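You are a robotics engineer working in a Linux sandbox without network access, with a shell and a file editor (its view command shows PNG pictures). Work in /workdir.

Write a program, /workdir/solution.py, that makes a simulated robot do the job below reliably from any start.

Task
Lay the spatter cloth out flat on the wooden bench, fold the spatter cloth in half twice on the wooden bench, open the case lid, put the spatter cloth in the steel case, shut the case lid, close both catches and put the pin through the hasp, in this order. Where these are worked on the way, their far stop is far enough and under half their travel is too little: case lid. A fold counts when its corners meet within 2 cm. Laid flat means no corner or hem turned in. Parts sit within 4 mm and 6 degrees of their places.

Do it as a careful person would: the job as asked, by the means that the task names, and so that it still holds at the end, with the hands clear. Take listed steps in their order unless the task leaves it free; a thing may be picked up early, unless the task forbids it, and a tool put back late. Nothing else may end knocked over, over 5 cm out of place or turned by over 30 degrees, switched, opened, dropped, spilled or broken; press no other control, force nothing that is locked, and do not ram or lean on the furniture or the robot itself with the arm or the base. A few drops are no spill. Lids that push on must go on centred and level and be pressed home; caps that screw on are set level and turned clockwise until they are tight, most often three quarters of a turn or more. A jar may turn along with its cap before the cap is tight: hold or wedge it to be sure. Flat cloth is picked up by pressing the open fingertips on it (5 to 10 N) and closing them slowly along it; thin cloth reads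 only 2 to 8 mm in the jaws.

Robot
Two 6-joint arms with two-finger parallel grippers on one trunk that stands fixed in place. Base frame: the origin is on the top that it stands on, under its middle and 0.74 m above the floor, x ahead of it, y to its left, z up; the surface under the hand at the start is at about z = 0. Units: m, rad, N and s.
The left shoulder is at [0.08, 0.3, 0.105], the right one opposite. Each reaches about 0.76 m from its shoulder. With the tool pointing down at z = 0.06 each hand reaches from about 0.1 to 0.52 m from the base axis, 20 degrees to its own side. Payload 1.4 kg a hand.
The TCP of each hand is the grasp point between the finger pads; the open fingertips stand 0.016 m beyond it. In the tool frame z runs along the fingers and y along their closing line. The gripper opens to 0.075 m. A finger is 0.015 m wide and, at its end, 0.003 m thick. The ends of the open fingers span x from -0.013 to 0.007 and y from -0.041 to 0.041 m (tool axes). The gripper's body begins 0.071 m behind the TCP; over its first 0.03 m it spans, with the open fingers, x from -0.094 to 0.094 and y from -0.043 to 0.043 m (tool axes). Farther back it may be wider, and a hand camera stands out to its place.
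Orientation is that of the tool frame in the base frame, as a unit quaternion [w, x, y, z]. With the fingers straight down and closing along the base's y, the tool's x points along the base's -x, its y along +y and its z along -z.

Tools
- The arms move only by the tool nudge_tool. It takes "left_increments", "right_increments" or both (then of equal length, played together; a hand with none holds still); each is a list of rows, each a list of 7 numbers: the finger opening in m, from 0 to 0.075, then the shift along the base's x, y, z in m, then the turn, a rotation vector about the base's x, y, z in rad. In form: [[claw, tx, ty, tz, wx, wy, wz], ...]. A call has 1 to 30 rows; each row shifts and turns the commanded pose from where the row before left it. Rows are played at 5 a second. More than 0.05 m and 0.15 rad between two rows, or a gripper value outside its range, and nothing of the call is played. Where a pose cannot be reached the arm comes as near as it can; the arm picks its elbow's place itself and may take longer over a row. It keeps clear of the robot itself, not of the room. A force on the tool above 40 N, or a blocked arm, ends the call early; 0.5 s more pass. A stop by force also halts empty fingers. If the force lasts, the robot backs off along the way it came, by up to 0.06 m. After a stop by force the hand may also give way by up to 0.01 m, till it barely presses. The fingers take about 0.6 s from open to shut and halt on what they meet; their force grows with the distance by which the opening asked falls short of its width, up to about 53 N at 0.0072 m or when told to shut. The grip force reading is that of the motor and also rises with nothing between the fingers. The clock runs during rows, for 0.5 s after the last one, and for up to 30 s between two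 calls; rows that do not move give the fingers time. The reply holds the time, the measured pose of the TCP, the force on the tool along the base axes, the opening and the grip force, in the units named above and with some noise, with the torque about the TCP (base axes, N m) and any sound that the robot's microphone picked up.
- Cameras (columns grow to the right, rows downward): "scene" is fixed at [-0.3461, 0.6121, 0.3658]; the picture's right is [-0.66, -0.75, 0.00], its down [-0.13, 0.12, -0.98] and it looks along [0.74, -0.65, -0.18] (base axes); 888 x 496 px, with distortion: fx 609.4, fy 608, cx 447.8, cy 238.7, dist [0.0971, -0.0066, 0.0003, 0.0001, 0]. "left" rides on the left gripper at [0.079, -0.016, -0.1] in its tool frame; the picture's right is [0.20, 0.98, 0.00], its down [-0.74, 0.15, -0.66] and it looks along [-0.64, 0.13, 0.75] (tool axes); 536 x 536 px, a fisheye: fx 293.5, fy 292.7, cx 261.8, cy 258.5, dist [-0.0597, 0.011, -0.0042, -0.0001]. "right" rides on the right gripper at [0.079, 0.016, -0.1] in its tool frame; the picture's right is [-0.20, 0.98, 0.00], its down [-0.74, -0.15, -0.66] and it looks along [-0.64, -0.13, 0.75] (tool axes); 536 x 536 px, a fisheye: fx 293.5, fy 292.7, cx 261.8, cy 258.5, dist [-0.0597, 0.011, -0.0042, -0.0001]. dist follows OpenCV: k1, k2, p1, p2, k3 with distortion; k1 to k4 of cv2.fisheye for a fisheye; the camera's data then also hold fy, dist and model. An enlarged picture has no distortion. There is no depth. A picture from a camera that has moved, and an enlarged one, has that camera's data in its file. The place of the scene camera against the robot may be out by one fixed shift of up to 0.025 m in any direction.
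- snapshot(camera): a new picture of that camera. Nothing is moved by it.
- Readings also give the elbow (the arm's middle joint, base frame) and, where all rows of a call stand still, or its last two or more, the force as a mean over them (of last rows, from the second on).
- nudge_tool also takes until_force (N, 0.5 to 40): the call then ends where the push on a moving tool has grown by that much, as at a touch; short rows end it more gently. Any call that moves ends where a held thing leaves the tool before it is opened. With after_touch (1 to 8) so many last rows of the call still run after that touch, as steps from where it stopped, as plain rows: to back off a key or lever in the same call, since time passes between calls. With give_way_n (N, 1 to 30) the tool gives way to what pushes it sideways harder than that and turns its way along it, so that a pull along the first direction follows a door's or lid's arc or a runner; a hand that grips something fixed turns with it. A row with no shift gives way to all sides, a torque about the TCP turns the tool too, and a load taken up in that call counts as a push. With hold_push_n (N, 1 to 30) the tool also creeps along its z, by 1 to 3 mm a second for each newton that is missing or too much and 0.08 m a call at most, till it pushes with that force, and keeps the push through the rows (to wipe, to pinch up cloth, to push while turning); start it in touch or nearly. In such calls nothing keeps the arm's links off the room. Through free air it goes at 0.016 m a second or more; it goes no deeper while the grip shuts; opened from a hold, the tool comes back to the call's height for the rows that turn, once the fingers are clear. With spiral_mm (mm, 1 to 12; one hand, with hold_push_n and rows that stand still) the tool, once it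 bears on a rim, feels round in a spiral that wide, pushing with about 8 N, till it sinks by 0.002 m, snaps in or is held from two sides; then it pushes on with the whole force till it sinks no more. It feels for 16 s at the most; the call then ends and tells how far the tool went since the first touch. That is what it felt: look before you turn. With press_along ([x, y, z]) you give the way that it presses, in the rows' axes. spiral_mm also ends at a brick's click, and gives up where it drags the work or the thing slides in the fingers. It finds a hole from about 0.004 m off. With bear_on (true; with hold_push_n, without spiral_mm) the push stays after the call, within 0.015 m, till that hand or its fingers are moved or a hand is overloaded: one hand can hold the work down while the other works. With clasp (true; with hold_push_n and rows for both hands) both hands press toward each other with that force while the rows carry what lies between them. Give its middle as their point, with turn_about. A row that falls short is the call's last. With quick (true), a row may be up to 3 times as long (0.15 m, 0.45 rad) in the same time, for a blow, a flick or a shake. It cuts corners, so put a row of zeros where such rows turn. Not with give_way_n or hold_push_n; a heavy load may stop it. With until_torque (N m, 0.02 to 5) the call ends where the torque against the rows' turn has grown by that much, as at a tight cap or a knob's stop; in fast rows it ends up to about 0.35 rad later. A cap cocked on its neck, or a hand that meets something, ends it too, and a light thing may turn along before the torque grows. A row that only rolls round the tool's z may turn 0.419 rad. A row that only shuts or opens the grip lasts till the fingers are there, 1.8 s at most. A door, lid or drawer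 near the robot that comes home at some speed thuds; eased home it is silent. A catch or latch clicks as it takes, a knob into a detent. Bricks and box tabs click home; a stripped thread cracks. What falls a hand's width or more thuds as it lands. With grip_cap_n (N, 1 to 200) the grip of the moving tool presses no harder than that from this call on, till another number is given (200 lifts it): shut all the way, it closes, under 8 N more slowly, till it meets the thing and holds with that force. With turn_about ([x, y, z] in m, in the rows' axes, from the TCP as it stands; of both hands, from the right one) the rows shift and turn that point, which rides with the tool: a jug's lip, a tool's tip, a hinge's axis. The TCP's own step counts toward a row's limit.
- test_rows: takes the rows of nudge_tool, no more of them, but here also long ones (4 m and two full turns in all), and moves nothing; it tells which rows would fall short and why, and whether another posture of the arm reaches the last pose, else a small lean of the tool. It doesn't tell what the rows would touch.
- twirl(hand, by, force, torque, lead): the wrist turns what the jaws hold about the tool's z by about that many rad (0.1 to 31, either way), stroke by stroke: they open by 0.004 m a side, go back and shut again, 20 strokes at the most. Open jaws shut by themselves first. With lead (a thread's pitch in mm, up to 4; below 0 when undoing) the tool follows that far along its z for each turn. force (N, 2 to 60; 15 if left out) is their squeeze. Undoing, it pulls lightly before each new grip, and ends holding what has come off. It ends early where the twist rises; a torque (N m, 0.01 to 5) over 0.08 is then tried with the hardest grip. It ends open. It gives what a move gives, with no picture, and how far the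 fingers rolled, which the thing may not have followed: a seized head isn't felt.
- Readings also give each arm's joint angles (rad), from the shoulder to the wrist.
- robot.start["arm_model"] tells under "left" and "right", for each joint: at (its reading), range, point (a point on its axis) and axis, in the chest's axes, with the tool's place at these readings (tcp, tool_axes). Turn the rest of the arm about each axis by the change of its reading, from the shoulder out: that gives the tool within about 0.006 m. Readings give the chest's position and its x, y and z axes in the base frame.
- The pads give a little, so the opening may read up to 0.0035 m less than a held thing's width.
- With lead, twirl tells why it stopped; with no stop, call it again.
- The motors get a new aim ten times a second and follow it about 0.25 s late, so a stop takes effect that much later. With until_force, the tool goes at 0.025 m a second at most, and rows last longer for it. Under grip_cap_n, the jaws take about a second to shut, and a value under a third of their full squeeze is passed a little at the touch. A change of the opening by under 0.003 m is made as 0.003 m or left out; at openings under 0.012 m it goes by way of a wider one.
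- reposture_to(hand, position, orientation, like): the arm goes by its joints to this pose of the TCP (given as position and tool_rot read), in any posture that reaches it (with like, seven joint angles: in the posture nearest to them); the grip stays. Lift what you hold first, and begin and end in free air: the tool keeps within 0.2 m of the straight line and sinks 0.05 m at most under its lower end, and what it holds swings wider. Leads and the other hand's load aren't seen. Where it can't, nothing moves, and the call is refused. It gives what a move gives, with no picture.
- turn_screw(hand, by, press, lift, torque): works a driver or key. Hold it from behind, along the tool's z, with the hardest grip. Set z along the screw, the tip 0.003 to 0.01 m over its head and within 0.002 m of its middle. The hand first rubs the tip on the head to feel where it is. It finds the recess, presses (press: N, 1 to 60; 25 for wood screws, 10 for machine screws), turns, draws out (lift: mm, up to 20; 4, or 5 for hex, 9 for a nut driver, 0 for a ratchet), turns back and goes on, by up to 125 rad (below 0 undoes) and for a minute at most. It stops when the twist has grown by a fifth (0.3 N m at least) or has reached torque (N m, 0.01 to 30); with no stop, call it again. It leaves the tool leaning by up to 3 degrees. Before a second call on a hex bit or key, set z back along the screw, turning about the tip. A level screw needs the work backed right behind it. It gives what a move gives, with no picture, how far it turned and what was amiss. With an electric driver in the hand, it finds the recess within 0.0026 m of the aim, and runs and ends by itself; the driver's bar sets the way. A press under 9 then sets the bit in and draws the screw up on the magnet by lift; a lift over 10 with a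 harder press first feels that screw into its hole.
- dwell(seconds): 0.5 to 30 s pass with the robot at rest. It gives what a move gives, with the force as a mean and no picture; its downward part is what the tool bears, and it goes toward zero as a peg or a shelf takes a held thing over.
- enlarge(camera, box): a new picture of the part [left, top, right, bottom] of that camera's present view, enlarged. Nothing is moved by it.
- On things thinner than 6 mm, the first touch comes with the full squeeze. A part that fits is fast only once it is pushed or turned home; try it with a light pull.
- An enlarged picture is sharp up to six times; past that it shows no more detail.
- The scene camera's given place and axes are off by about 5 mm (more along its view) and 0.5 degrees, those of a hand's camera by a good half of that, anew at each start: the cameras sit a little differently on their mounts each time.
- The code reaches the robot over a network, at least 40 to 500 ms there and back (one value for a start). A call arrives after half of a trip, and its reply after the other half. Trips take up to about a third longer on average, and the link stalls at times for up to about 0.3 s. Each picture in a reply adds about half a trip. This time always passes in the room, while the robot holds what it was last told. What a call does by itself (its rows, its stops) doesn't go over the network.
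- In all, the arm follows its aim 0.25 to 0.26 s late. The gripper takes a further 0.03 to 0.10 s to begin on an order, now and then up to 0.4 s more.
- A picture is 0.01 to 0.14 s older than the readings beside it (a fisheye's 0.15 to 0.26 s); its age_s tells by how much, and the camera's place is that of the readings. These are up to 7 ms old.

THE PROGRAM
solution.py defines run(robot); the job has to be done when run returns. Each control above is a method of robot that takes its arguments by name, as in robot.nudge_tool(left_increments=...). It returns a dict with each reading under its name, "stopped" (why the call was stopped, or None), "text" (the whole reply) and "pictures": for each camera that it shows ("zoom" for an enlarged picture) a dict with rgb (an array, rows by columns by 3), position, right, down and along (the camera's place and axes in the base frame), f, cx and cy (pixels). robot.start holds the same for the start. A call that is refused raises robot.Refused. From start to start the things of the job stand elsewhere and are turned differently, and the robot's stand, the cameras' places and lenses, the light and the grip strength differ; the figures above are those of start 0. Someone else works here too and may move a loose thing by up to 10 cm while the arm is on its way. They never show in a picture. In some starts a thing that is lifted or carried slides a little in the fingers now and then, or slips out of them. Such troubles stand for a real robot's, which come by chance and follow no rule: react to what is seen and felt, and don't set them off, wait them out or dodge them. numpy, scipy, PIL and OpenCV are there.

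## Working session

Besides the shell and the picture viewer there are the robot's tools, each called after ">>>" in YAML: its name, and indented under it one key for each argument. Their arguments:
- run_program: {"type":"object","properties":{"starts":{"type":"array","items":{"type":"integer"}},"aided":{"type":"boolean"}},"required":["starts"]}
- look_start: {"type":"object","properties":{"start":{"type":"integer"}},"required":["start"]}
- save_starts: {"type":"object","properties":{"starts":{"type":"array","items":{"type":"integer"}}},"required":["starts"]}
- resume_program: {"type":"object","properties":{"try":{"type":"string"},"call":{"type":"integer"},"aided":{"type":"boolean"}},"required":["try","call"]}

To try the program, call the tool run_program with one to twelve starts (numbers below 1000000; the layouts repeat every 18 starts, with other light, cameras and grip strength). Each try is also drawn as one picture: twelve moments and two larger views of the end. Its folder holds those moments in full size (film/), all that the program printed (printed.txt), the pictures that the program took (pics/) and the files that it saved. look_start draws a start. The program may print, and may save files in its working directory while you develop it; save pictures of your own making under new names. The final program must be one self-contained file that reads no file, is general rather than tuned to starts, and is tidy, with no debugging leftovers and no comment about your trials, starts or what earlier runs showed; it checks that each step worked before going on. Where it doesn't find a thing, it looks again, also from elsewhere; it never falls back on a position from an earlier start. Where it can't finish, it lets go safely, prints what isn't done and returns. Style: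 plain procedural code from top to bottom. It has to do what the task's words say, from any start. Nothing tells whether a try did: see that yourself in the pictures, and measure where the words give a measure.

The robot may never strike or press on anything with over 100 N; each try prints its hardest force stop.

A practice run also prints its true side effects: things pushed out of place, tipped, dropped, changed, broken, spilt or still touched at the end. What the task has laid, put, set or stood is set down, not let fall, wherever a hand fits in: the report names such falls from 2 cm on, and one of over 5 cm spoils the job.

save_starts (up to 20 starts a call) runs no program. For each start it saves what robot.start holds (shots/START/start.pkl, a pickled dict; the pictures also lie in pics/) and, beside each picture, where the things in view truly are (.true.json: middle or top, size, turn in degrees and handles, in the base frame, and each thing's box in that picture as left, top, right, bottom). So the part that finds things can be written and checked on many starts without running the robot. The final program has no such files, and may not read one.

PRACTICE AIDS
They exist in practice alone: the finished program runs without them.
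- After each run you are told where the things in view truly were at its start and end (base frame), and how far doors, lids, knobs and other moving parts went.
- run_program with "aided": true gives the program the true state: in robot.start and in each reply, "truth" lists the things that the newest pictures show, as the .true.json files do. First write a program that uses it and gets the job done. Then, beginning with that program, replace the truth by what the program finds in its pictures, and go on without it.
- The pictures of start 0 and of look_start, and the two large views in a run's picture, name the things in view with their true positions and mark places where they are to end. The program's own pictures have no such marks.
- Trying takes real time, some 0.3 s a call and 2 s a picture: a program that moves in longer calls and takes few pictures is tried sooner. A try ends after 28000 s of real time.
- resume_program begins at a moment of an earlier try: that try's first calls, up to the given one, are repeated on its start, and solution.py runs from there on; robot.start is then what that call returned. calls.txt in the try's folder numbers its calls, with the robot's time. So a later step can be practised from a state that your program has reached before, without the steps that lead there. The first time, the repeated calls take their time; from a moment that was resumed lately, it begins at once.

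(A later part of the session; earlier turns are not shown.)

```bash
cd /workdir; cat src/f_flat.py
```

```text
# ---------------------------------------------------------------- sliding the cloth on the bench

LANE = -0.33  # the middle line of the free bench, in the bench's frame


def out_from_robot(x):
    """The case frame's x for a place so far ahead of the robot."""
    return x - S.bench[0]


def away():
    return level(S.bench[2])


def plan_stroke(hand, start, end, shun=(0, 0, 0), other=False):
    """How the shut fingertips best slide from start to end, the hand leaning away from the direction `shun`.

    Returns the cost, the joint readings above the start, and those along the way."""
    share = np.array([0, 0, 0.33, 0.67, 1, 1])
    points = start + share[:, None] * (end - start) + np.array([HOVER, 0, 0, 0, 0, HOVER])[:, None] * UP
    best = np.zeros(5)
    for spread in (1, 0.4, 0.15):
        tries = best + np.linspace(0, spread, 150)[:, None] ** 0.5 * S.random.normal(size=(150, 5)) * [0.5, 0.3, 0.35, 0.2, 1.2]
        lean, swing = (tries[:, [k]] + tries[:, [k + 1]] * (share - 0.5) for k in (0, 2))
        R = hand_axes(heading(points - arm_base(hand)), lean) @ turn(0, swing) @ turn(2, tries[:, 4:])
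        q = joints_at(hand, points, R)
        cost = 2 + 2 * R[..., 2, 2] - 0.7 * R[..., 2] @ shun + 0.25 * (R[..., 0] @ unit(end - start)) ** 2
        cost = cost.mean(1) + strain(hand, q, 0, other=other).max(1) + 0.01 * tries[:, 4] ** 2
        best, path = tries[np.argmin(cost)], q[np.argmin(cost)]
    return SimpleNamespace(hand=hand, cost=cost.min(), above=path[0], whole=path, path=path[1:-1], start=start, end=end)


def set_on(stroke, push, from_outside=0.0):
    """Press the shut fingertips on the start of a stroke, coming in low from `from_outside` ahead of it."""
    hand, ahead = stroke.hand, from_outside * unit(stroke.end - stroke.start)
    R = true_tool(hand, stroke.above, S.errors[hand])[1]
    hover(hand, stroke.start + ahead, R, 0)
    bench = 0
    if from_outside:
        bear_down({hand: stroke.start + ahead}, 3)
        bench = min(tip_pose(hand)[0][2], 0.007)
        ease([hand], bench + 0.012, 0.002)
    bear_down({hand: stroke.start + bench * UP}, push)


def slide(strokes, push):
    """Run the strokes, and go on by what the soft arms have stayed behind."""
    pressing = dict(hold_push_n=push, press_along=[0, 0, -1])
    if not follow({s.hand: through(s.path, 6) for s in strokes}, 0.012, **pressing):
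        lags = {s.hand: (s.end - tip_pose(s.hand)[0]) * [1, 1, 0] for s in strokes}
        play({hand: [[0, *unit(lag) * np.clip(size(lag) - 0.01, 0, 0.04) / 4, 0, 0, 0]] * 4 for hand, lag in lags.items()}, **pressing)


def lift_off(hands):
    shift(hands, 0.09 * UP, 0.04)


def drag(moves, from_outside=0.0):
    """Press the cloth and slide it, with both hands at once if they can. moves: for each hand, start and end."""
    strokes, other = {}, False
    for hand in ("left", "right", "left") if len(moves) > 1 else moves:
        strokes[hand] = plan_stroke(hand, *moves[hand], other=other)
        other = strokes[hand].whole
    turns = [list(strokes.values())]
    if max(stroke.cost for stroke in turns[0]) > 3:
        turns = [[min((plan_stroke(hand, *move) for hand in SIDE), key=lambda stroke: stroke.cost)] for move in moves.values()]
    for strokes in turns:
        note("drag", *(x for s in strokes for x in (s.hand, s.cost, in_bench(s.start), in_bench(s.end))))  # dev
        if max(stroke.cost for stroke in strokes) <= 3:
            if len(strokes) == 1:
                park(OTHER[strokes[0].hand])
            for stroke in strokes[::-1]:
                set_on(stroke, 6, from_outside)
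            slide(strokes, 6)
            lift_off([stroke.hand for stroke in strokes])


def turn_cloth(middle, to, angle, push=5):
    """Press the open fingertips on the middle of the cloth, and turn it as they slide it to another place."""
    share = np.linspace(0, 1, 25)
    points = middle + share[:, None] * (to - middle)
    R = hand_axes(heading(middle - arm_base("right")) + np.linspace(-0.8, 0.8, 9)[:, None] + (share - 0.5) * angle)
    paths = joints_at("right", points, R)
    costs = strain("right", paths, OPEN).max(1) + 0.01 * abs(paths[..., 5]).max(1)
    note("turn", angle, costs.min())  # dev
    if not costs.min() < 3:
        return drag({"right": (middle, to)})
    hover("right", middle + 0.02 * UP, R[np.argmin(costs), 0], OPEN)
    bear_down({"right": middle + 0.003 * UP}, push)
    follow({"right": paths[np.argmin(costs)]}, 0.012, hold_push_n=push, press_along=[0, 0, -1])
    lift_off(["right"])


def near_edge(hand):
    """The bench frame's x from which on a hand can pinch a corner at its side of the lane."""
    for x in out_from_robot(np.arange(0.15, 0.26, 0.01)):
        point = grip_place(hand, at_bench(x, LANE + SIDE[hand] * CLOTH / 2), S.bench[2])
        if stance(hand, point, S.bench[2], BITE + GAP, other=False)[1] < 0.15:
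            break
    return x


def push_back(corners):
    """Slide corners that lie too near the robot away from it. True if there were any."""
    short = {hand: S.near[hand] - in_bench(corner)[0] for hand, corner in corners.items()}
    if max(short.values()) < 0.01:
        return False
    starts = {hand: corner * [1, 1, 0] + 0.062 * away() + 0.03 * SIDE[hand] * np.cross(away(), UP)
              for hand, corner in corners.items() if short[hand] > -0.01}
    drag({hand: (start, start + (max(short.values()) + 0.012) * away()) for hand, start in starts.items()})
    return True


# ---------------------------------------------------------------- taking a hem and laying it down

INSET = 0.018  # from a corner to the grip, along the hem
BITE, GAP = 0.038, 0.012  # from the hem to the finger on the cloth, and to the finger on the bench
TUCK = 0.031  # how far the hem springs out from the fingertips when they open
HANG = 0.273  # how far the cloth hangs below them


def grip_place(hand, corner, way):
    """Where a hand pinches a corner, closing along the heading `way` into the cloth."""
    return corner * [1, 1, 0] + (BITE - GAP) / 2 * level(way) + INSET * level(way - SIDE[hand] * np.pi / 2)


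def is_bare(view, point):
    spots = square(point, 0.01)[None]
    return sample(view, wooden(view) * unhidden(view), spots).mean() > 0.7


def take_corners(ends, tilt):
    """Pinch two corners, each across its own hem as far as the arms allow. True if both are held."""
    square_on = heading(into_cloth({hand: end["point"] for hand, end in ends.items()}))
    for share in (1, 0.6, 0.3, 0):
        ways = {hand: square_on + share * wrap(heading(end["inward"]) + SIDE[hand] * np.pi / 4 - square_on)
                for hand, end in ends.items()}
        points = {hand: grip_place(hand, end["point"], ways[hand]) for hand, end in ends.items()}
        axes, cost = stances(points, ways, BITE + GAP, tilt)
        if cost < 2:
            break
    note("take", cost, share, wrap(ways["left"] - square_on), wrap(ways["right"] - square_on))  # dev
    if cost > 4:
        return False
    for hand in ("right", "left"):
        hover(hand, points[hand], axes[hand], BITE + GAP)
    for hand, end in ends.items():
        view = look(hand)
        seen = corner_near(view, end["point"], end["inward"])
        if seen is not None:
            points[hand] = grip_place(hand, seen[0], ways[hand])
        elif is_bare(view, end["point"] + 0.03 * end["inward"]):
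            return False
    if not pinch(points):
        let_go(SIDE)
        return False
    for hand in SIDE:
        turn_held([hand], S.bench[2] - ways[hand])
    return True


def hang(x):
    """Lift the held hem over the lane and draw it taut. Returns the places at x on the bench for the hands."""
    span = min(size(between_hands()), 0.26) - 0.01
    places = abreast(max(x, out_from_robot(0.31)), LANE, HANG + 0.03, span)
    carry({hand: [(tip_pose(hand)[0] + place) / 2 + 0.04 * UP, place] for hand, place in places.items()}, step=0.025)
    if all(map(holds, SIDE)):
        span = stretch(0.266) - 0.004
    scene()  # dev
    return abreast(x, LANE, 0, span)


def draw(places, way, path, within=0.002, **options):
    """Take the hands through steps (ahead, height) from their places on the bench, and settle them at the last."""
    routes = {hand: [place + ahead * way + z * UP for ahead, z in path] for hand, place in places.items()}
    carry(routes, **options)
    settle({hand: route[-1] for hand, route in routes.items()}, within)


def lay_sheet():
    """Hang the cloth by its held hem and lay it down toward the robot."""
    reach = out_from_robot(0.45 + 0.2 * max(S.bench[1] - 0.095, 0))
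    places = hang(min(LEAFLET_X - 0.015, S.near["right"] + CLOTH, reach))
    draw(places, -away(), [(-0.02, HANG + 0.01)], 0.006)
    draw(places, -away(), [(-0.01, HANG - 0.016), (0.03, HANG - 0.04), (0.13, HANG - 0.11), (0.21, 0.072), (HANG, RELEASE)])
    let_go(SIDE)


def lay_lower_half():
    """Hang the cloth by its held hem and lay its lower half down away from the robot. Returns the start's places."""
    places = hang(min(out_from_robot(0.27), LEAFLET_X - 0.19))
    draw(places, away(), [(-0.018, HANG + 0.014)], 0.004, step=0.012)
    path = [(0.016, HANG - 0.014), (0.055, 0.235), (0.125, 0.18), (0.2, 0.1), (0.145, 0.092)]
    draw(places, away(), path, 0.006)
    return places


def swap_hems():
    """Lay the held cloth down so that its other hem lies nearest."""
    draw(lay_lower_half(), away(), [(0.1, 0.065), (0.085, RELEASE)], 0.006)
    let_go(SIDE)


# ---------------------------------------------------------------- laying the cloth flat

def near_ends(corners, mask):
    """The cloth's near left and near right corner; where none is seen, the rim's outermost point there."""
    rim, options = rim_of(mask), {}
    for hand, side in SIDE.items():
        inward = level(S.bench[2] - side * np.pi / 4)
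        outermost = dict(point=rim[np.argmin(rim @ inward)], inward=inward, doubt=4.5, rough=1, seen=False)
        options[hand] = [dict(end, cost=end["doubt"] + (end["point"] - outermost["point"]) @ inward / 0.03 - 2 * end["inward"] @ inward)
                         for end in [outermost] + [dict(corner, seen=True) for corner in corners] if end["inward"] @ inward > 0.35]
    pairs = [(left, right) for left in options["left"] for right in options["right"]]
    return dict(zip(SIDE, min(pairs, key=lambda pair: pair[0]["cost"] + pair[1]["cost"] + 9 * (
        pair[0]["inward"] @ pair[1]["inward"] < -0.7) + 20 * (size(pair[0]["point"] - pair[1]["point"]) < 0.09))))


def hems_between(corners, mask):
    """How doubtful it is that a whole hem lies straight between two corners, and these; the surest first."""
    hems, rim = [], rim_of(mask)
    for pair in itertools.permutations(corners, 2):
        ends = {hand: corner["point"] for hand, corner in zip(SIDE, pair)}
        way = into_cloth(ends)
        askew = [wrap(heading(corner["inward"]) - heading(way) + side * np.pi / 4) for corner, side in zip(pair, (1, -1))]
        short, bulge = CLOTH - size(ends["right"] - ends["left"]), -((rim - ends["left"]) @ way).min()
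        hems.append((pair[0]["doubt"] + pair[1]["doubt"] + abs(np.array(askew)).sum() / 0.3 + max(short / 0.03, -short / 0.008)
                     + bulge / 0.015, ends))
    return sorted(hems, key=lambda hem: hem[0])


def best_hem(corners, mask, just_laid, hangs):
    """By how much the cloth must turn for the hem that is best to take to face the robot; None if none is seen.

    The more `hangs` have been in vain since the last turn, the sooner it is a side hem."""
    options = []
    for doubt, ends in hems_between(corners, mask):
        angle = wrap(S.bench[2] - heading(into_cloth(ends)))
        note("hem", doubt, angle, *map(truth_of, ends.values())) if doubt < 18 else 0  # dev
        if doubt < 14:
            options.append((doubt + min(2.5, 6.5 - 2 * hangs) * abs(np.sin(angle)) + (0.5 if just_laid else -1.5) * np.cos(angle), angle))
    return min(options)[1] if options else None


def pull_out(ends):
    """Draw the two near corners toward the robot and apart."""
    moves = {}
    for hand, end in ends.items():
        start = end["point"] * [1, 1, 0] + (0.014 if end["seen"] and end["rough"] > 0.05 else 0.021) * end["inward"]
        x = in_bench(start)[0]
        x = min(x, np.clip(x - 0.035, S.near[hand] + 0.015, S.near["right"] + 0.035))
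        moves[hand] = start, at_bench(x, LANE + SIDE[hand] * 0.131), end["inward"]
    drag(moves, 0.03)


def is_flat(mask):
    """True if an outline is that of the whole cloth, out to each corner."""
    corners = outer_corners(mask)
    sides, diagonals = size(corners - np.roll(corners, 1, 0)), size(corners[:2] - corners[2:])
    note("flat?", spread_of(mask), sides, diagonals)  # dev
    return spread_of(mask) > 0.955 and sides.min() > 0.925 * CLOTH and diagonals.min() > 0.945 * np.sqrt(2) * CLOTH


def lane_middle():
    return at_bench(out_from_robot(0.315), LANE)


def turn_heap(views, mask):
    """Turn the heap so that a corner of it points to the near left or the near right. Returns a new survey."""
    corners = sure_corners(views)
    aim = S.bench[2] + np.pi / 4 - (heading(corners[0]["inward"]) if corners else 0)
    to_turn = 1.7 + wrap(aim - 1.7, np.pi / 2)
    for _ in range(3):
        if to_turn < 0.55:
            break
        turn_cloth(middle_of(mask), lane_middle(), min(1.15 * to_turn, 2.3))
        before, (views, mask) = mask, survey(lane_middle())
        to_turn -= turn_between(before, mask)
        state("turned"); note("to_turn", to_turn)  # dev
    return views, mask


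def take_near_corners(views, mask):
    """Draw out the two corners that lie nearest and pinch them. Returns if both are held, and if they lay clean."""
    pulls, missed, tilts = 0, False, [0, 0, 0.05, -0.03, 0.05]
    while tilts and not is_flat(mask):
        ends = near_ends(sure_corners(views), mask)
        span = size(ends["left"]["point"] - ends["right"]["point"])
        note("ends", span, *(x for e in ends.values() for x in (truth_of(e["point"]), e["doubt"], e["rough"])))  # dev
        clean = span > 0.27 and max(end["rough"] for end in ends.values()) < 0.07
        unsure = span < 0.25 or not all(end["seen"] for end in ends.values())
        if missed or not clean and pulls < 1 + (span < 0.285) + unsure:
            pull_out(ends)
            pulls, missed = pulls + 1, False
        else:
            tilt = tilts.pop(0)
            if len(tilts) < 2 or not push_back({hand: end["point"] for hand, end in ends.items()}):
                missed = not take_corners(ends, tilt)
                if not missed:
                    return True, clean
        views, mask = survey(middle_of(mask))
        state("near")  # dev
    return False, False


def lay_flat():
    """Hang the cloth by two corners and lay it down, till it lies flat. Returns a survey of it."""
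    lays, hangs, turns = 0, 0, 0
    for attempt in range(14):
        views, mask = survey(lane_middle())
        state("flat")  # dev
        if is_flat(mask):
            return views, mask
        angle = best_hem(sure_corners(views), mask, lays > 0, hangs) if attempt else None
        if angle is None and spread_of(mask) < 0.42 and not attempt % 4:
            views, mask = turn_heap(views, mask)
        elif angle is not None and 0.55 < abs(angle) < 2.5 and turns < 3:
            turn_cloth(middle_of(mask), lane_middle(), np.clip(2 * angle, -2.3, 2.3))
            lays, hangs, turns = 0, 0, turns + 1
            continue
        turns, swap = 0, lays > 0 if angle is None else abs(angle) >= 2.5
        with another_try():
            held, clean = take_near_corners(views, mask)
            swap = lays > 1 or swap and not clean
            note("SWAP" if swap else "LAY", held, clean)  # dev
            if held:
                swap_hems() if swap else lay_sheet()
                lays, hangs = 0 if swap else lays + 1, hangs + 1
    raise Failed("the cloth does not lie flat")
```

```bash
cd /workdir; cat src/e_see.py; cat src/dev.py
```

```text
# ---------------------------------------------------------------- seeing the cloth

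CLOTH = 0.303  # its side
CELL = 0.001
MAP_X, MAP_Y = np.arange(-0.40, 0.25, CELL), np.arange(-0.70, 0.0, CELL)  # in the bench's frame


def tints(view):
    """How much redder than green, and how much greener than blue, each pixel is; and the same for the wood."""
    rgb = np.log(cv2.GaussianBlur(view["rgb"].astype(np.float32), (0, 0), 0.8) + 3)
    red, yellow = rgb[..., 0] - rgb[..., 1], rgb[..., 1] - rgb[..., 2]
    wood = (red > 0.08) & (red < 0.33) & (yellow > 0.2) & (yellow < 0.55)
    usual = (np.median(red[wood]), np.median(yellow[wood])) if wood.sum() > 3000 else (0.2, 0.35)
    return red - usual[0], yellow - usual[1]


def orangeness(view):
    """About 1 on the cloth and 0 on the wood."""
    red, yellow = tints(view)
    return np.where(red > yellow + 0.4, 0, (red - 0.4 * yellow) / 0.21)


def wooden(view):
    red, yellow = tints(view)
    return (abs(red) < 0.1) & (abs(yellow) < 0.17) & (orangeness(view) < 0.5)


def unhidden(view):
    """The pixels that are inside the lens's circle and not behind the fingers or an arm."""
    mask = np.zeros(view["rgb"].shape[:2], np.uint8)
    cv2.circle(mask, (int(view["cx"]), int(view["cy"])), 272, 1, -1)
    mask[:3] = mask[:, :3] = mask[:, -3:] = mask[355:] = 0
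    p, R = true_tool(view["hand"], view["q"], S.errors[view["hand"]])
    finger = np.array([[0.009, -0.002, 0.019], [0.009, 0.006, 0.019], [0.009, 0.03, -0.054], [0.009, 0.03, -0.07],
                       [-0.05, -0.002, -0.06], [-0.013, -0.002, 0.016]]) + [0, view["grip"] / 2, 0]
    for side in (1, -1):
        cv2.fillPoly(mask, [project(view, p + (finger * [1, side, 1]) @ R.T).round().astype(np.int32)], 0)
    small = rays(view, np.mgrid[0:mask.shape[0]:4, 0:mask.shape[1]:4][::-1].transpose(1, 2, 0) + 1.5)
    hidden = behind_arms(view["eye"], small.reshape(-1, 3), *view["arms"]).reshape(small.shape[:2])
    return mask * ~cv2.resize(hidden.astype(np.uint8), mask.shape[::-1], interpolation=cv2.INTER_NEAREST).astype(bool)


def map_points(z=0.001):
    return at_bench(MAP_X[:, None], MAP_Y, z)


def from_map(pixels, z=0.001):
    return at_bench(MAP_X[0] + CELL * pixels[..., 1], MAP_Y[0] + CELL * pixels[..., 0], z)


def cloth_map(views, z=0.001):
    """The bench cells that the cloth covers in every view that shows them."""
    points = map_points(z)
    seen = [sample(view, unhidden(view), points) > 0.99 for view in views]
    orange = np.min([np.where(s, sample(view, orangeness(view), points), 9) for view, s in zip(views, seen)], 0)
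    seen = np.any(seen, 0)
    mask = cv2.morphologyEx((seen & (orange > 0.5)).astype(np.uint8), cv2.MORPH_CLOSE, np.ones((5, 5)))
    parts = blobs(mask, 3000)
    return cv2.drawContours(0 * mask, [outline(parts[0])], -1, 1, -1) if parts else None


def corners_of(mask):
    """The sharp, square corners of an outline, each with its two straight edges and how far these run."""
    line = from_map(outline(mask).astype(float))
    run = np.r_[0, np.cumsum(size(np.diff(line[::5], axis=0)))]
    line = np.stack([np.interp(np.arange(0, run[-1], CELL), np.interp(np.arange(len(line)) / 5, np.arange(len(run)), run), c)
                     for c in line.T], -1)
    ahead, behind = unit(np.roll(line, -18, 0) - line), unit(np.roll(line, 18, 0) - line)
    sharp = np.where(np.cross(ahead, behind)[:, 2] > 0, (ahead * behind).sum(1), -1)
    found = []
    for k in np.nonzero((sharp > -0.55) & (sharp >= np.max([np.roll(sharp, s) for s in range(-14, 15)], 0)))[0]:
        edges = []
        for way in (1, -1):
            side = line[(k + way * np.arange(4, 330)) % len(line)]
            for count in (22, 30, 45, 70, 100, 130, 160, 190, 210, 230, 250, 270, 290):
                middle = side[:count].mean(0)
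                along = np.linalg.svd(side[:count] - middle, full_matrices=False)[2][0]
                bow = size(np.cross(side[:count] - middle, along)).max()
                if count > 22 and bow > 0.0015 + 0.015 * count * CELL:
                    break
                if count <= 45:
                    edge = dict(middle=middle, along=along * np.sign(along @ (middle - line[k])), bow=bow)
                edge["run"] = (count + 4) * CELL
            edges.append(edge)
        a, b = edges
        skew = np.arcsin(np.clip(a["along"] @ b["along"], -1, 1))
        if abs(skew) < 0.6:
            gone = np.linalg.lstsq(np.c_[a["along"], -b["along"]], b["middle"] - a["middle"], rcond=None)[0][0]
            point = a["middle"] + gone * a["along"]
            doubt = abs(skew) / 0.2 + size(line - point).min() / 0.004 + (a["bow"] + b["bow"]) / 0.004
            found.append(dict(point=point, edges=edges, inward=unit(a["along"] + b["along"]), doubt=doubt))
    return found


def roughness(view, points):
    """How strongly the cloth's shading breaks at a grid of points 1 mm apart: hems and creases stand out."""
    shade = np.log(sample(view, view["rgb"].sum(-1, dtype=np.float32), points) + 10)
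    return abs(cv2.GaussianBlur(shade, (0, 0), 1.2) - cv2.GaussianBlur(shade, (0, 0), 3))


def corners_in(view):
    """The corners that one view shows clear of anything that hides the cloth, with how rough each is."""
    mask, found = cloth_map([view]), []
    for corner in [] if mask is None else corners_of(mask):
        a, b = (edge["along"] for edge in corner["edges"])
        steps = np.arange(-0.006, 0.06, CELL)
        patch = corner["point"] + steps[:, None, None] * a + steps[:, None] * b
        seen = sample(view, unhidden(view), patch) > 0.99
        if seen[:25, :25].all():
            inner = roughness(view, patch[10:, 10:])[3:-10, 3:-10][seen[13:-10, 13:-10]]
            found.append(dict(corner, rough=np.percentile(inner, 97)))
    return found


def sure_corners(views):
    """The corners on which views from different sides agree, and which so lie on the bench; the surest first."""
    sightings = sorted((c for view in views for c in corners_in(view)), key=lambda c: c["doubt"])
    sure = []
    while sightings:
        first = sightings[0]
        alike = [size(c["point"] - first["point"]) < 0.01 and c["inward"] @ first["inward"] > 0.9 for c in sightings]
        group = [c for c, same in zip(sightings, alike) if same]
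        sightings = [c for c, same in zip(sightings, alike) if not same]
        if len(group) > 1:
            points, rough = np.array([c["point"] for c in group]), min(c["rough"] for c in group)
            doubt = np.mean([c["doubt"] for c in group]) + size(points.std(0)) / 0.003 + min(rough / 0.06, 1.5)
            sure.append(dict(first, point=points.mean(0), rough=rough, doubt=doubt))
    return sorted(sure, key=lambda c: c["doubt"])


def survey(middle):
    """Views of the cloth, sought first about `middle`, that show all its rim twice; and its outline."""
    park("left")
    views, spots = [], square(middle, 0.36)
    for _ in range(4):
        views.append(look_over("right", spots, views))
        mask = cloth_map(views)
        if mask is None:
            spots = square(middle, 0.5, 7)
            continue
        rim = outline(cv2.dilate(mask, np.ones((15, 15))))
        spots = from_map(rim[::len(rim) // 36])
        if (np.sum([shows("right", view["q"], spots)[0] for view in views], 0) >= 2).all():
            break
    if mask is None:
        raise Failed("the cloth was not found")
    return views, mask


def rim_of(mask):
    return from_map(outline(mask).astype(float))


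def middle_of(mask):
    return from_map(np.argwhere(mask).mean(0)[::-1], 0)


def corner_near(view, point, inward, reach=0.03):
    """The square corner that a view shows about a point, as (place, inward), or None."""
    steps, fits = np.arange(-reach, reach + 0.02, CELL), []
    orange, clear = np.clip(orangeness(view), 0, 1), unhidden(view)
    for angle in np.arange(-0.3, 0.31, 0.05):
        a, b = level(heading(inward) + angle - np.pi / 4), level(heading(inward) + angle + np.pi / 4)
        patch = point + steps[:, None, None] * a + steps[:, None] * b
        seen = (sample(view, clear, patch) > 0.99) & (size(patch - point - 0.01 * inward) < reach + 0.008)
        votes = (2 * sample(view, orange, patch) - 1) * seen
        within = votes[::-1, ::-1].cumsum(0).cumsum(1)[::-1, ::-1]
        i, j = np.unravel_index(np.argmax(within), within.shape)
        wrong = np.maximum(votes, 0).sum() - within[i, j]
        edges = min(seen[max(i - 3, 0), j:j + 25].sum(), seen[i:i + 25, max(j - 3, 0)].sum())
        if min(i, j) > 2 and edges > 8 and within[i, j] > 120 and wrong < 0.15 * within[i, j]:
            fits.append((wrong, patch[i, j] - CELL / 2 * (a + b), unit(a + b)))
    note("corner_near", *((min(f[0] for f in fits), min(fits, key=lambda fit: fit[0])[1] - point) if fits else ()))  # dev
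    return min(fits, key=lambda fit: fit[0])[1:] if fits else None


def into_cloth(corners):
    """The way into the cloth from the hem between a left and a right corner."""
    return np.cross(UP, unit(corners["right"] - corners["left"]) * [1, 1, 0])


def bundle(mask):
    """The least rectangle round an outline: its corners from the near left one counterclockwise, and its sides."""
    box = from_map(cv2.boxPoints(cv2.minAreaRect(outline(mask))))
    box = box[np.argsort((heading(box - box.mean(0)) - S.bench[2] - np.pi / 2) % (2 * np.pi))]
    return box, size(box[[1, 3]] - box[0])


def outer_corners(mask):
    """The points of an outline that reach farthest toward the corners of its rectangle, in the same order."""
    rim, (box, _) = rim_of(mask), bundle(mask)
    sides = unit(box - np.roll(box, 1, 0))
    return rim[np.argmax(rim @ (sides - np.roll(sides, -1, 0)).T, 0)] * [1, 1, 0]


def spread_of(mask):
    """The share of the whole cloth's area that an outline covers."""
    return mask.sum() * (CELL / CLOTH) ** 2


def turn_between(before, after):
    """By how much an outline has turned counterclockwise since an earlier one."""
    angles, reaches = np.radians(np.arange(0, 360, 5)), []
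    for mask in (before, after):
        rim = rim_of(mask) - middle_of(mask)
        reaches.append([(size(rim) * (abs(wrap(heading(rim) - angle)) < 0.07)).max() for angle in angles])
    steps = np.arange(-4, 28)
    return angles[1] * steps[np.argmax([np.corrcoef(np.roll(reaches[0], k), reaches[1])[0, 1] for k in steps])]


import pickle, time, traceback, collections
LOG = []; TXT = []; D = SimpleNamespace(calls=0, t0=time.time(), truth={}, start=None, case0=None)
def fmt(x):
    if isinstance(x, (np.ndarray, list, tuple)):
        try: return str(np.round(np.array(x, float), 4).tolist()).replace(' ', '')
        except Exception: return str(x)
    return f'{x:.4g}' if isinstance(x, (float, np.floating)) else str(x)
def note(*a):
    TXT.append(f'[{D.calls} t={S.reply["clock"]:.0f} w={time.time()-D.t0:.0f}] ' + ' '.join(map(fmt, a)))
def keep_view(view):
    v = dict(view); v['png'] = cv2.imencode('.jpg', v.pop('rgb'), [cv2.IMWRITE_JPEG_QUALITY, 97, cv2.IMWRITE_JPEG_SAMPLING_FACTOR, cv2.IMWRITE_JPEG_SAMPLING_FACTOR_444])[1]; v['call'] = D.calls; v['truth'] = dict(D.truth); v['case'] = S.case
    v['where'] = [f.name for f in traceback.extract_stack()[-7:-2] if f.name[0] != '<']; v['errors'] = S.errors[view['hand']] if view.get('hand') in SIDE else None
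    LOG.append(v)
    t = D.truth['spatter cloth']
    note('  view', len(LOG) - 1, view.get('hand'), '/'.join(v['where'][-3:]), in_bench(true_corners()).round(3), t['lies_open'], t['top_z'])
BLANK = dict(now=-1, centre=[0, 0, 0], yaw=0, own_corners=np.zeros((4, 3)), lies_open=-1, top_z=-1)
def take_truth(r):
    for t in (r.get('truth') or [])[::-1]:
        if t['name'] == 'steel case':
            k = [k for k in t if k.startswith('top') and np.size(t[k]) == 3]
            if not k: continue
            t = dict(t, centre=t[k[0]])
        D.truth[t['name']] = {**BLANK, **t}
    if D.case0 is None and D.truth['steel case'] is not BLANK: D.case0 = np.array(D.truth['steel case']['centre']) * [1, 1, 0]
class Proxy:
    def __init__(self, robot):
        self.r = robot; self.start = robot.start; self.Refused = robot.Refused
        D.truth = {k: BLANK for k in ('spatter cloth', 'steel case', 'case lid', 'locking pin')}; take_truth(robot.start)
    def __getattr__(self, name):
        def call(**kw):
            if S.reply['clock'] > LIMIT and not getattr(D, 'over', 0): D.over = 1; raise RuntimeError('time')
            r = getattr(self.r, name)(**kw); D.calls += 1; take_truth(r)
            if 'left_position' in r:
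                S.reply = r
                where = '/'.join(f.name for f in traceback.extract_stack()[-6:-1] if f.name not in ('play', 'follow', 'run', 'main', '<module>'))
                extra = [l for l in r['text'].split('\n') if l and not l.startswith(('left', 'right', 'chest', 'clock'))]
                for h in SIDE:
                    if h + '_increments' in kw or kw.get('hand') == h or name == 'dwell':
                        note('   ', where, h[0], len(kw.get(h + '_increments', [])), 'tip', in_bench(tip_pose(h)[0]), 'F', r[h + '_force'], 'M', r[h + '_moment'], 'w', r[h + '_grip_width'], r[h + '_grip_force'], r['stopped'] or '', *extra)
            return r
        return call
def dump():
    pickle.dump(dict(views=LOG, state={k: v for k, v in vars(S).items() if k not in ('robot', 'reply', 'random')}, start=D.start, case0=D.case0), open('log.pkl', 'wb'))
    open('log.txt', 'w').write('\n'.join(TXT) + '\n')
def scene(tag=''):
    v = dict(S.robot.snapshot(camera='scene')['pictures']['scene']); keep_view(v)
main, LIMIT = run, 1250
def run(robot):
    robot = Proxy(robot)
    try: main(robot)
    except Exception:
        TXT.append(traceback.format_exc()); print(traceback.format_exc()[-200:])
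    finally: dump()
def in_truth(p):
    return at_bench(*(np.array(p, float) - (0 if D.case0 is None else D.case0)).T)
def true_corners():
    return in_truth(D.truth['spatter cloth']['own_corners'])
def state(tag):
    T=D.truth['spatter cloth']; c=in_bench(true_corners())
    note('STATE',tag,T['lies_open'],T['top_z'],c.round(3),'pairs mm',[round(1000*size(c[i]-c[j])) for i,j in ((0,1),(3,2),(0,3),(1,2),(0,2),(1,3))]); LOG[-1]['tag']=str(tag)
def truth_of(p):
    d=size((true_corners()-p)[:,:2]); return f'c{d.argmin()}:{1000*d.min():.0f}'
def dev_resume(robot, keep_case=False):
    import zlib, base64
    S.reply=robot.start
    robot.start=dict(robot.start,pictures={h:robot.snapshot(camera=h)['pictures'][h] for h in SIDE}); begin(robot)
    saved=pickle.loads(zlib.decompress(base64.b64decode(SAVED)))
    D.start=min(saved,key=lambda s:min(size(np.array(saved[s]['q'])-joints(h)).min() for h in SIDE))
    vars(S).update(saved[D.start]['state']); D.case0=saved[D.start]['case0']; S.lid_open=False
    if not keep_case: S.case=S.bench
    S.grip={h:(width(h) if width(h)>.01 else 0) for h in SIDE}; note('resumed',D.start,time.time()%10000)
def dev_start(robot):
    import zlib, base64
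    begin(robot); saved=pickle.loads(zlib.decompress(base64.b64decode(SAVED)))
    far=lambda s:size(np.array(saved[s]['scene'])-robot.start['pictures']['scene']['position'])
    D.start=min(saved,key=far)
    if far(D.start)>1e-4: D.start=-1; find_case()
    else:
        st=saved[D.start]['state']; S.errors=st['errors']; S.case=S.bench=st['bench']; D.case0=saved[D.start]['case0']
        for hand in SIDE: shift([hand], [-0.08, 0, 0.02]); park(hand)
    note('start',D.start); S.near={hand:near_edge(hand) for hand in SIDE}; clear_lane()
def true_box():
    c=true_corners()*[1,1,0]; return c[np.argsort((heading(c-c.mean(0))-S.bench[2]-np.pi/2)%(2*np.pi))]
```

```bash
cd /workdir; for s in 6 0 10 108 4 116 115 109 7 110; do echo "== $s $(grep -h KIND runs/044_start$s/log.txt | cut -d']' -f2)"; grep -hE "pinched right|\] closed" runs/044_start$s/log.txt | tail -3 | cut -d']' -f2 | tr '\n' ';'; echo; done; cat /tmp/k3.py | head -30
```

```text
== 6  KIND 0.045 0.55
 pinched right 0.0023; pinched right 0.0017; closed 0.0035;
== 0  KIND 0.03 0.55
 pinched right 0.0026; pinched right 0.0022; pinched right 0.0026;
== 10  KIND 0.06 0.47
 pinched right 0.0025; pinched right 0.0035; closed 0.0036;
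== 108  KIND 0.045 0.47
 pinched right 0.0035; closed 0.0038; closed 0.0038;
== 4  KIND 0.03 0.55
 pinched right 0.0023; pinched right 0.0034; closed 0.0034;
== 116  KIND 0.06 0.55
 pinched right 0.0055; closed 0.0038; closed 0.0042;
== 115  KIND 0.045 0.47
 pinched right 0.0023; pinched right 0.0035; closed 0.003;
== 109 
 pinched right 0.0023; pinched right 0.0023; pinched right 0.0026;
== 7  KIND 0.06 0.55
 pinched right 0.0023; pinched right 0.0047; closed 0.0043;
== 110  KIND 0.045 0.55
 pinched right 0.0044; closed 0.0044; closed 0.0198;
import re,sys,numpy as np
run=sys.argv[1]
for s in sys.argv[2:]:
    on=False; print('==',s,end=' '); ids=None
    for l in open(f'/workdir/runs/{run}_start{s}/log.txt'):
        if 'KIND' in l: print(l.split('KIND')[1].strip(),end=' '); on=True
        if '] closed' in l: print('cl',l.split()[-1],end='; ')
        m=re.search(r'STATE (\w+) \S+ (\S+) (\[\[.*\]\])',l)
        if m and m[1]=='fold1': 
            c=np.array(eval(m[3]))*1000; L=np.argsort(-c[:,1]); l_,r_=L[:2],L[2:]; l_=l_[np.argsort(c[l_,2])]; r_=r_[np.argsort(c[r_,2])]; ids=[r_[1],r_[0],l_[0],l_[1]]
            Tr,Br,Bl,Tl=c[ids]; print('strip',(Tl-Bl)[:2].round(),(Tr-Br)[:2].round(),end=' ')
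        elif m and on:
            c=(np.array(eval(m[3]))*1000)[ids]; Tr,Br,Bl,Tl=c
            if np.linalg.norm(Bl-Br)>100 and m[1] in('gathered','over','closed','tent') or m[1].startswith('pull') and m[1]!='pulled': print(f'{m[1][:6]} {303-np.linalg.norm((Bl-Br)[:2]):.0f}/{303-np.linalg.norm((Tl-Tr)[:2]):.0f}',end='; ')
            elif m[1] not in ('before','near','pinned','rubbing','pulled'):
                print(f'\n  {m[1]:8s} {np.linalg.norm(c[:,None]-c,axis=2).max():3.0f} ',' '.join('%d,%d,z%d'%(*(p[:2]-c.mean(0)[:2]).round(),p[2]) for p in c),end='')
    print()
```

```bash
cd /workdir; python3 /tmp/k3.py 044 6 10 108 4 116 115 7 110 | grep -E "==|gathered|pull|over|closed|tent|fold2" | cut -c1-170
```

```text
== 6 strip [ 5. -4.] [ 3. -9.] 0.045 0.55 gather 11/5; pull15 19/15; pull30 31/27; pull45 39/34; over 39/34; closed 47/46; cl 0.0035; tent 111/115; 
  fold2     24  11,-10,z1 -2,3,z1 1,4,z3 -9,2,z6
== 10 strip [ 1. -1.] [ 5. -6.] 0.06 0.47 gather 17/13; pull15 30/27; pull30 44/40; pull45 50/47; pull60 58/55; over 57/55; closed 79/75; cl 0.0036; tent 149/145; 
  fold2     12  6,-6,z1 -3,0,z2 -1,4,z3 -1,2,z7
== 108 strip [0. 0.] [-1. -3.] 0.045 0.47 gather 15/12; pull15 27/24; pull30 38/34; pull45 42/40; over 42/40; closed 71/70; cl 0.0038; tent 141/138; 
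  fold2     14  5,-8,z1 -2,1,z1 0,3,z3 -2,3,z5
== 4 strip [4. 2.] [5. 0.] 0.03 0.55 gather 13/12; pull15 25/26; pull30 41/42; over 41/42; closed 46/75; cl 0.0034; tent 103/135; 
  fold2     54  16,-28,z1 -8,12,z1 -12,19,z3 4,-2,z4
== 116 strip [ 4. -2.] [ 3. -8.] 0.06 0.55 gather 22/17; pull15 33/28; pull30 47/42; pull45 55/49; pull60 59/54; over 58/54; closed 83/78; cl 0.0038; tent 148/143; 
  fold2     14  6,-4,z1 -4,-2,z2 -2,4,z3 0,4,z11
== 115 strip [ 1. -2.] [ 7. -3.] 0.045 0.47 gather 17/17; pull15 26/26; pull30 39/39; pull45 41/41; over 41/41; closed 40/41; cl 0.003; tent 105/105; 
== 7 strip [ 2. -3.] [ 2. -4.] 0.06 0.55 gather 12/13; pull15 25/25; pull30 35/35; pull45 41/42; pull60 45/45; over 45/45; closed 83/86; cl 0.0043; tent 151/152; 
== 110 strip [6. 2.] [ 6. -4.] 0.045 0.55 gather 21/15; pull15 35/29; pull30 46/40; pull45 55/51; over 55/51; closed 80/76; cl 0.0044; tent 155/149; 
  fold2     14  6,-4,z1 -7,2,z1 -1,1,z1 2,2,z8
```

```bash
cd /workdir; cat dev/al2.py; sed -n 1,367p src/c_move.py | grep -vE "^\s*$" | sed -n 95,300p
```

```text
import sys,glob,json,os,pickle,time
sys.path.insert(0,'/workdir/dev')
from mont import mont
def use(*names):
    for f in names: exec(compile(open(f'/workdir/src/{f}.py').read(),f'/workdir/src/{f}.py','exec'),globals())
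    if 'c_move' in names: globals().update(in_room=at_bench,in_case=in_bench)
def note(*a): pass
use('a_geom')
np.set_printoptions(suppress=True,precision=4,linewidth=170)
def oldshots(d):
    out=[]; last=None
    for e in pickle.load(open(d+'/log.pkl','rb')):
        if 'left_position' in e: last=e
        if 'rgb' in e and e['cam'] in SIDE:
            c=dict(e['pictures'][e['cam']]); c.update(rgb=e['rgb'],hand=e['cam'],q=read_joints(last,e['cam']),grip=last[e['cam']+'_grip_width'],tag=e['tag'],truth=e.get('truth')); out.append(c)
    return out
def startpkl(s): return pickle.load(open(f'/workdir/shots/{s}/start.pkl','rb'))
CS=[(.37,.095),(.32,.095),(.32,.095),(.37,.045),(.42,.095),(.32,.095),(.42,.095),(.42,.045),(.32,.145),(.37,.095),(.42,.095),(.32,.095),(.42,.045),(.37,.145),(.32,.095),(.32,.095),(.32,.145),(.32,.195)]
def load(run,s=None):
    d=glob.glob(f'/workdir/runs/{run:03d}_*' if s is None else f'/workdir/runs/{run:03d}_start{s}')[0]
    L=pickle.load(open(d+'/log.pkl','rb'))
    for v in L['views']: v['rgb']=cv2.imdecode(v['png'],-1)
    vars(S).update(L['state']); S.bench=L['state'].get('bench',S.case); S.case0=L.get("case0") if L.get("case0") is not None else np.array([*CS[int(d.split("start")[1])%18],0]); S.random=np.random.default_rng(0)
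    return L['views']
def bgr(v,label=''):
    im=v['rgb'][...,::-1].copy()
    if label: cv2.putText(im,str(label),(3,20),0,0.6,(0,0,0),4); cv2.putText(im,str(label),(3,20),0,0.6,(0,255,255),1)
    return im
def dots(im,v,P,col=(255,0,255),r=2):
    for u in project(v,np.reshape(P,(-1,3))):
        if np.isfinite(u).all() and abs(u).max()<5000: cv2.circle(im,tuple(u.round().astype(int)),r,col,-1)
    return im
def to_map(P):
    l=in_case(P); return np.stack([(l[...,1]-MAP_Y[0])/CELL,(l[...,0]-MAP_X[0])/CELL],-1)
def topview(v,mask=None,corners=(),label='',s=None,box=(-.26,.16,-.56,-.12)):
    im=sample(v,v['rgb'],map_points())[...,::-1].astype(np.uint8).copy()
    if mask is not None: cv2.drawContours(im,[outline(mask)],-1,(255,255,255),1)
    a=((np.array(box[:2])-MAP_X[0])/CELL).round().astype(int); b=((np.array(box[2:])-MAP_Y[0])/CELL).round().astype(int)
    im=im[a[0]:a[1],b[0]:b[1]][::-1,::-1].copy()
    px=lambda P:tuple((np.array([b[1]-1,a[1]-1])-to_map(P)).round().astype(int))
    for c in corners:
        for e in c['edges']: cv2.line(im,px(c['point']),px(c['point']+e['along']*e['run']),(0,255,0),1)
        cv2.putText(im,f"{c['doubt']:.1f}",px(c['point']-c['inward']*0.02),0,0.5,(0,0,0),2)
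    t=v['truth'].get('spatter cloth')
    if t and s is not None:
        for k,c in enumerate(np.array(t['own_corners'])-[*CS[s%18],0]):
            p=px(in_room(*c)); cv2.circle(im,p,2,(255,0,0),-1); cv2.putText(im,str(k),p,0,0.5,(255,0,0),2)
        label=f"{label} {t['lies_open']} {t['top_z']}"
    cv2.putText(im,str(label),(5,20),0,0.6,(0,0,0),4); cv2.putText(im,str(label),(5,20),0,0.6,(255,255,255),1)
    return im
        S.grip.update({hand: r[-1, 0] for hand, r in part.items()})
        if S.reply["stopped"]:
            return S.reply["stopped"]
    return None
def follow(paths, step=0.035, grip=None, **options):
    """Run the hands together along finely spaced paths of joint readings, at most `step` a row."""
    poses = {hand: forward(hand, path) for hand, path in paths.items()}
    if any(np.isnan(p).any() for p, _ in poses.values()):
        raise Failed("a place is out of reach")
    effort = np.max([np.maximum(size(np.diff(p, axis=0)) / step, angle_between(R[1:], R[:-1]) / 0.135)
                     for p, R in poses.values()], 0)
    effort = np.r_[0, np.cumsum(effort + 1e-6)]
    marks = np.linspace(0, effort[-1], int(effort[-1]) + 2)
    rows = {}
    for hand, path in paths.items():
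        p, R = forward(hand, np.stack([np.interp(marks, effort, joint) for joint in np.transpose(path)], -1))
        turns = Rotation.from_matrix(R[1:] @ R[:-1].transpose(0, 2, 1)).as_rotvec()
        rows[hand] = np.c_[np.full(len(turns), S.grip[hand] if grip is None else grip), np.diff(p, axis=0), turns]
    return play(rows, **options)
def through(waypoints, pieces=12):
    """A finely spaced path through joint waypoints."""
    return np.concatenate([np.linspace(a, b, pieces, axis=-2) for a, b in zip(waypoints, waypoints[1:])], -2)
def line(hand, tip, R=None):
    """The joint path on which the fingertips go straight to a place."""
    start, R0 = tip_pose(hand)
    share = np.linspace(0, 1, 25)[:, None]
    turning = np.zeros(3) if R is None else Rotation.from_matrix(R @ R0.T).as_rotvec()
    return joints_at(hand, start + share * (tip - start), spin(share * turning) @ R0)
def go(hand, tip, R=None, **options):
    return follow({hand: line(hand, tip, R)}, **options)
def shift(hands, by, step=0.03, **options):
    """Move the hands by a vector without turning them."""
    count = int(size(np.array(by, float)) / step) + 1
    return play({hand: [[S.grip[hand], *np.divide(by, count), 0, 0, 0]] * count for hand in hands}, **options)
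def settle(aims, within=0.0012):
    """Take out what the soft joints leave between the fingertips and their aims."""
    for gain in (1, 0.8, 0.6, 0.5):
        misses = {hand: aim - tip_pose(hand)[0] for hand, aim in aims.items()}
        rows = {hand: [[S.grip[hand], *miss * min(gain, 0.03 / size(miss)), 0, 0, 0]]
                for hand, miss in misses.items() if size(miss) > within}
        if not rows or play(rows):
            return
def fingers(hands, openings, **options):
    return play({hand: [[opening, 0, 0, 0, 0, 0, 0] for opening in openings] for hand in hands}, **options)
def travel(hand, goal, grip=None, floor=PILE):
    """Take the arm through free air to the joint readings `goal`, round what is in the way."""
    start = joints(hand)
    spread = np.linspace(0, 0.7, 240)[:, None] * [1, 1, 1, 1, 0.5, 0.3]
    vias = np.clip((start + goal) / 2 + spread * S.random.normal(size=spread.shape), JOINT_LOW + 0.06, JOINT_HIGH - 0.06)
    paths = through([start + 0 * vias, vias, goal + 0 * vias], 9)
    tight = np.maximum(0.03 - clearance(hand, paths, floor=floor), 0) + 0.3 * np.maximum(0.05 - joint_room(paths), 0)
    via = vias[np.argmin(size(vias - start) + size(vias - goal) + 1000 * (tight ** 2).sum(1) + 10 * tight.sum(1))]
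    if follow({hand: through([start, via, goal], 20)}, step=0.045, grip=grip):
        raise Failed(f"the {hand} arm met something on its way")
    return size(forward(hand, joints(hand))[0] - forward(hand, goal)[0]) < 0.03
def park(hand):
    """Fold the arm back over its own base, turned aside as far as it must be to keep off the open lid."""
    q = np.array([[post * SIDE[hand], -0.5, 1.95, 1.2, 0, 0] for post in (0.1, 0.4, 0.7, 1.0, 1.3)])
    travel(hand, q[np.argmax(np.minimum(clearance(hand, q, other=False), 0.03))], grip=OPEN)
# ---------------------------------------------------------------- looking
def arms_in_sight(hand, q):
    """The spheres that can hide something from this hand's camera: its own arm above the wrist, and the other arm."""
    (own, own_radii), (theirs, their_radii) = body(hand, q, OPEN), body(OTHER[hand], joints(OTHER[hand]), OPEN)
    fixed = np.r_[theirs, [arm_base(h) - 0.05 * UP for h in SIDE]]
    fixed = np.broadcast_to(fixed, own.shape[:-2] + fixed.shape)
    return np.concatenate([own[..., -8:, :], fixed], -2), np.r_[own_radii[-8:], their_radii, 0.05, 0.05] + 0.008
def white_balance(picture):
    """The colour gains that make the gripper's body, at the foot of its camera's picture, a neutral grey."""
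    grey = picture["rgb"][455:530, 225:305].mean((0, 1))
    return grey[1] / grey
def look(hand, box=None):
    """A picture from a hand's camera, in true colours and with the camera's true place."""
    if box is None:
        view = S.robot.snapshot(camera=hand)["pictures"][hand]
    else:
        view = S.robot.enlarge(camera=hand, box=[int(b) for b in box])["pictures"]["zoom"]
    view = dict(view, hand=hand, q=joints(hand), grip=width(hand), arms=arms_in_sight(hand, joints(hand)))
    view["eye"], view["axes"] = true_camera(hand, view["q"], S.errors[hand])
    view["rgb"] = np.clip(view["rgb"] * S.balance[hand] + 0.5, 0, 255).astype(np.uint8)
    keep_view(view)  # dev
    return view
def viewpoints(hand, target, near, far, count=6000, slants=(0, 1)):
    """Reachable joint readings from which the camera sees the target above the fingers."""
    slant, bearing, roll, distance = S.random.uniform([slants[0], 0, 0, near], [slants[1], 7, 7, far], (count, 4)).T
    camera = turn(2, bearing) @ turn(1, np.pi - slant) @ turn(2, roll)
    eye = target - camera[..., 2] * distance[:, None]
    eye0, axes0 = true_camera(hand, joints(hand), S.errors[hand])
    p0, R0 = true_tool(hand, joints(hand), S.errors[hand])
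    R = camera @ turn(0, -0.48) @ axes0.T @ R0
    q = readings_for(hand, eye + R @ (R0.T @ (p0 - eye0)), R)
    good = joint_room(q) > 0.1
    good[good] = clearance(hand, q[good], floor=PILE) > 0.025
    if not good.any():
        raise Failed("there is no view of a place")
    return q[good]
def behind_arms(eye, directions, centres, radii):
    centres = centres - eye[..., None, :]
    grazing = np.sqrt(np.maximum((centres ** 2).sum(-1) - radii ** 2, 0))
    return (directions @ np.swapaxes(centres, -1, -2) > grazing[..., None, :]).any(-1)
def shows(hand, q, spots):
    """Which spots the camera has in clear sight at joint readings q, and the way from it to each."""
    eye, axes = true_camera(hand, q, S.errors[hand])
    lens = S.robot.start["pictures"][hand]
    ways = spots - eye[..., None, :]
    u, v = np.moveaxis(to_pixels(lens, ways @ axes) - [lens["cx"], lens["cy"]], -1, 0)
    clear = (np.hypot(u, v) < 245) & (v < 0.6 * np.maximum(0, abs(u) - 100) - 55)
    return clear & ~behind_arms(eye, unit(ways), *arms_in_sight(hand, q)), ways
def look_over(hand, spots, views=(), distance=0.35, from_side=False):
    """Take the picture that adds most to what the views so far show of these spots."""
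    spots = np.reshape(spots, (-1, 3))
    q = viewpoints(hand, spots.mean(0), 0.6 * distance, 1.5 * distance, 8000, (1.2, 1.7) if from_side else (0, 1))
    clear, ways = shows(hand, q, spots)
    worth = clear * abs(from_side - unit(ways)[..., 2] ** 2) * np.minimum(distance / size(ways), 1)
    for view in views:
        seen, old_ways = shows(view["hand"], view["q"], spots)
        worth *= np.where(seen, 0.4 * np.minimum(size(unit(ways) - unit(old_ways)) / 0.45, 1), 1)
    travel(hand, q[np.argmax(worth.sum(1) / (1 + 0.04 * size(q - joints(hand))))], grip=OPEN)
    return look(hand)
def square(middle, side, count=5):
    """A level grid of spots about a point."""
    steps = np.linspace(-side / 2, side / 2, count)
    return middle + np.array([[x, y, 0] for x in steps for y in steps])
def rough_case(view):
    """The place (x, y, yaw) of the shut case, if this view shows most of it."""
    mask = case_mask(view)
    if mask is None:
        return None
    points = on_plane(view, outline(mask), CASE_TOP)[:, :2]
    middle, sides, angle = cv2.minAreaRect(points.astype(np.float32) * 1000)
    if min(sides) < 150 or max(sides) > 330:
        return None
    yaws = np.radians(angle) + np.arange(4) * np.pi / 2
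    lid = np.stack(np.meshgrid(np.linspace(-0.05, 0.05, 20), np.linspace(-0.09, -0.04, 20), [0.075]), -1)[:, :, 0]
    dark = view["rgb"][..., 1] < 0.6 * np.median(view["rgb"][mask][:, 1])
    handle = [sample(view, dark, lid @ turn(2, yaw).T + np.r_[middle, 0] / 1000).mean() + np.cos(yaw) for yaw in yaws]
    return np.r_[np.array(middle) / 1000, (yaws[np.argmax(handle)] + np.pi) % (2 * np.pi) - np.pi]
def find_case():
    """Find the case, and from views all round it what the readings of each arm are out by."""
    rest = {hand: joints(hand) for hand in SIDE}
    for hand in SIDE:
        shift([hand], [-0.08, 0, 0.02])
        park(hand)
    for hand, y in (("left", 0.1), ("right", -0.1), ("left", 0.3), ("right", -0.3)):
        case = rough_case(look_over(hand, square([0.35, y, 0], 0.3)))
        if case is not None:
            break
        park(hand)
    else:
        raise Failed("the case was not found")
    S.case, S.bench, views = case, case, []
    for _ in range(2):
        for hand in ("left", "right"):
            park(OTHER[hand])
            q = viewpoints(hand, at_case(0, 0, CASE_TOP), 0.2, 0.45, 12000)
            chosen = [q[0]]
            while len(chosen) < 10:
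                chosen.append(q[np.argmax(size((q[:, None] - chosen) * [2, 1.5, 1.5, 1.5, 1, 0.7]).min(1))])
            while chosen:
                travel(hand, chosen.pop(np.argmin(size(chosen - joints(hand)))))
                views.append(look(hand))
        S.case, S.errors, left_over = fit_errors(views, S.case, rest)
        note("case", S.case, "left over", np.percentile(left_over, [50, 80, 100]) * 293, len(left_over))  # dev
        if np.percentile(left_over, 80) < 0.008:
            S.bench = S.case
            return
    raise Failed("the views of the case do not agree")
def locate_case(hand):
    """Look where the case now stands. True if its outline is that of the shut case."""
    park(OTHER[hand])
    views, rim = [], at_case(*np.meshgrid(*[np.linspace(-CASE_HALF, CASE_HALF, 3)] * 2), CASE_TOP / 2)
    for count in range(1, 5):
        views.append(look_over(hand, rim, views, 0.3))
        lines = [(view["eye"], case_outline(view) @ view["axes"].T) for view in views]
        if count == 1 or sum(len(line) for _, line in lines) < 120:
            continue
        case = S.case
        for scale in (0.04, 0.01, 0.003):
            fit = least_squares(outline_misses, case, x_scale=[0.02, 0.02, 0.05], loss="cauchy", f_scale=scale, args=(lines,))
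            case = fit.x
        note("locate", case - S.case, np.percentile(abs(fit.fun), [50, 70, 90]), len(fit.fun), D.truth["steel case"]["centre"], D.truth["steel case"]["yaw"])  # dev
        if np.percentile(abs(fit.fun), 70) < 0.008:
            S.case = case
            return True
    return False
def begin(robot):
    S.robot, S.reply = robot, robot.start
    S.grip = {hand: OPEN for hand in SIDE}
    S.errors = {hand: 0 * ERROR_SPREAD for hand in SIDE}
    S.balance = {hand: white_balance(robot.start["pictures"][hand]) for hand in SIDE}
    S.random = np.random.default_rng(0)
    S.case = S.bench = np.array([0.36, 0.1, 0.0])
    S.lid_open, S.held, S.touched, S.pin = False, {}, {}, None
```

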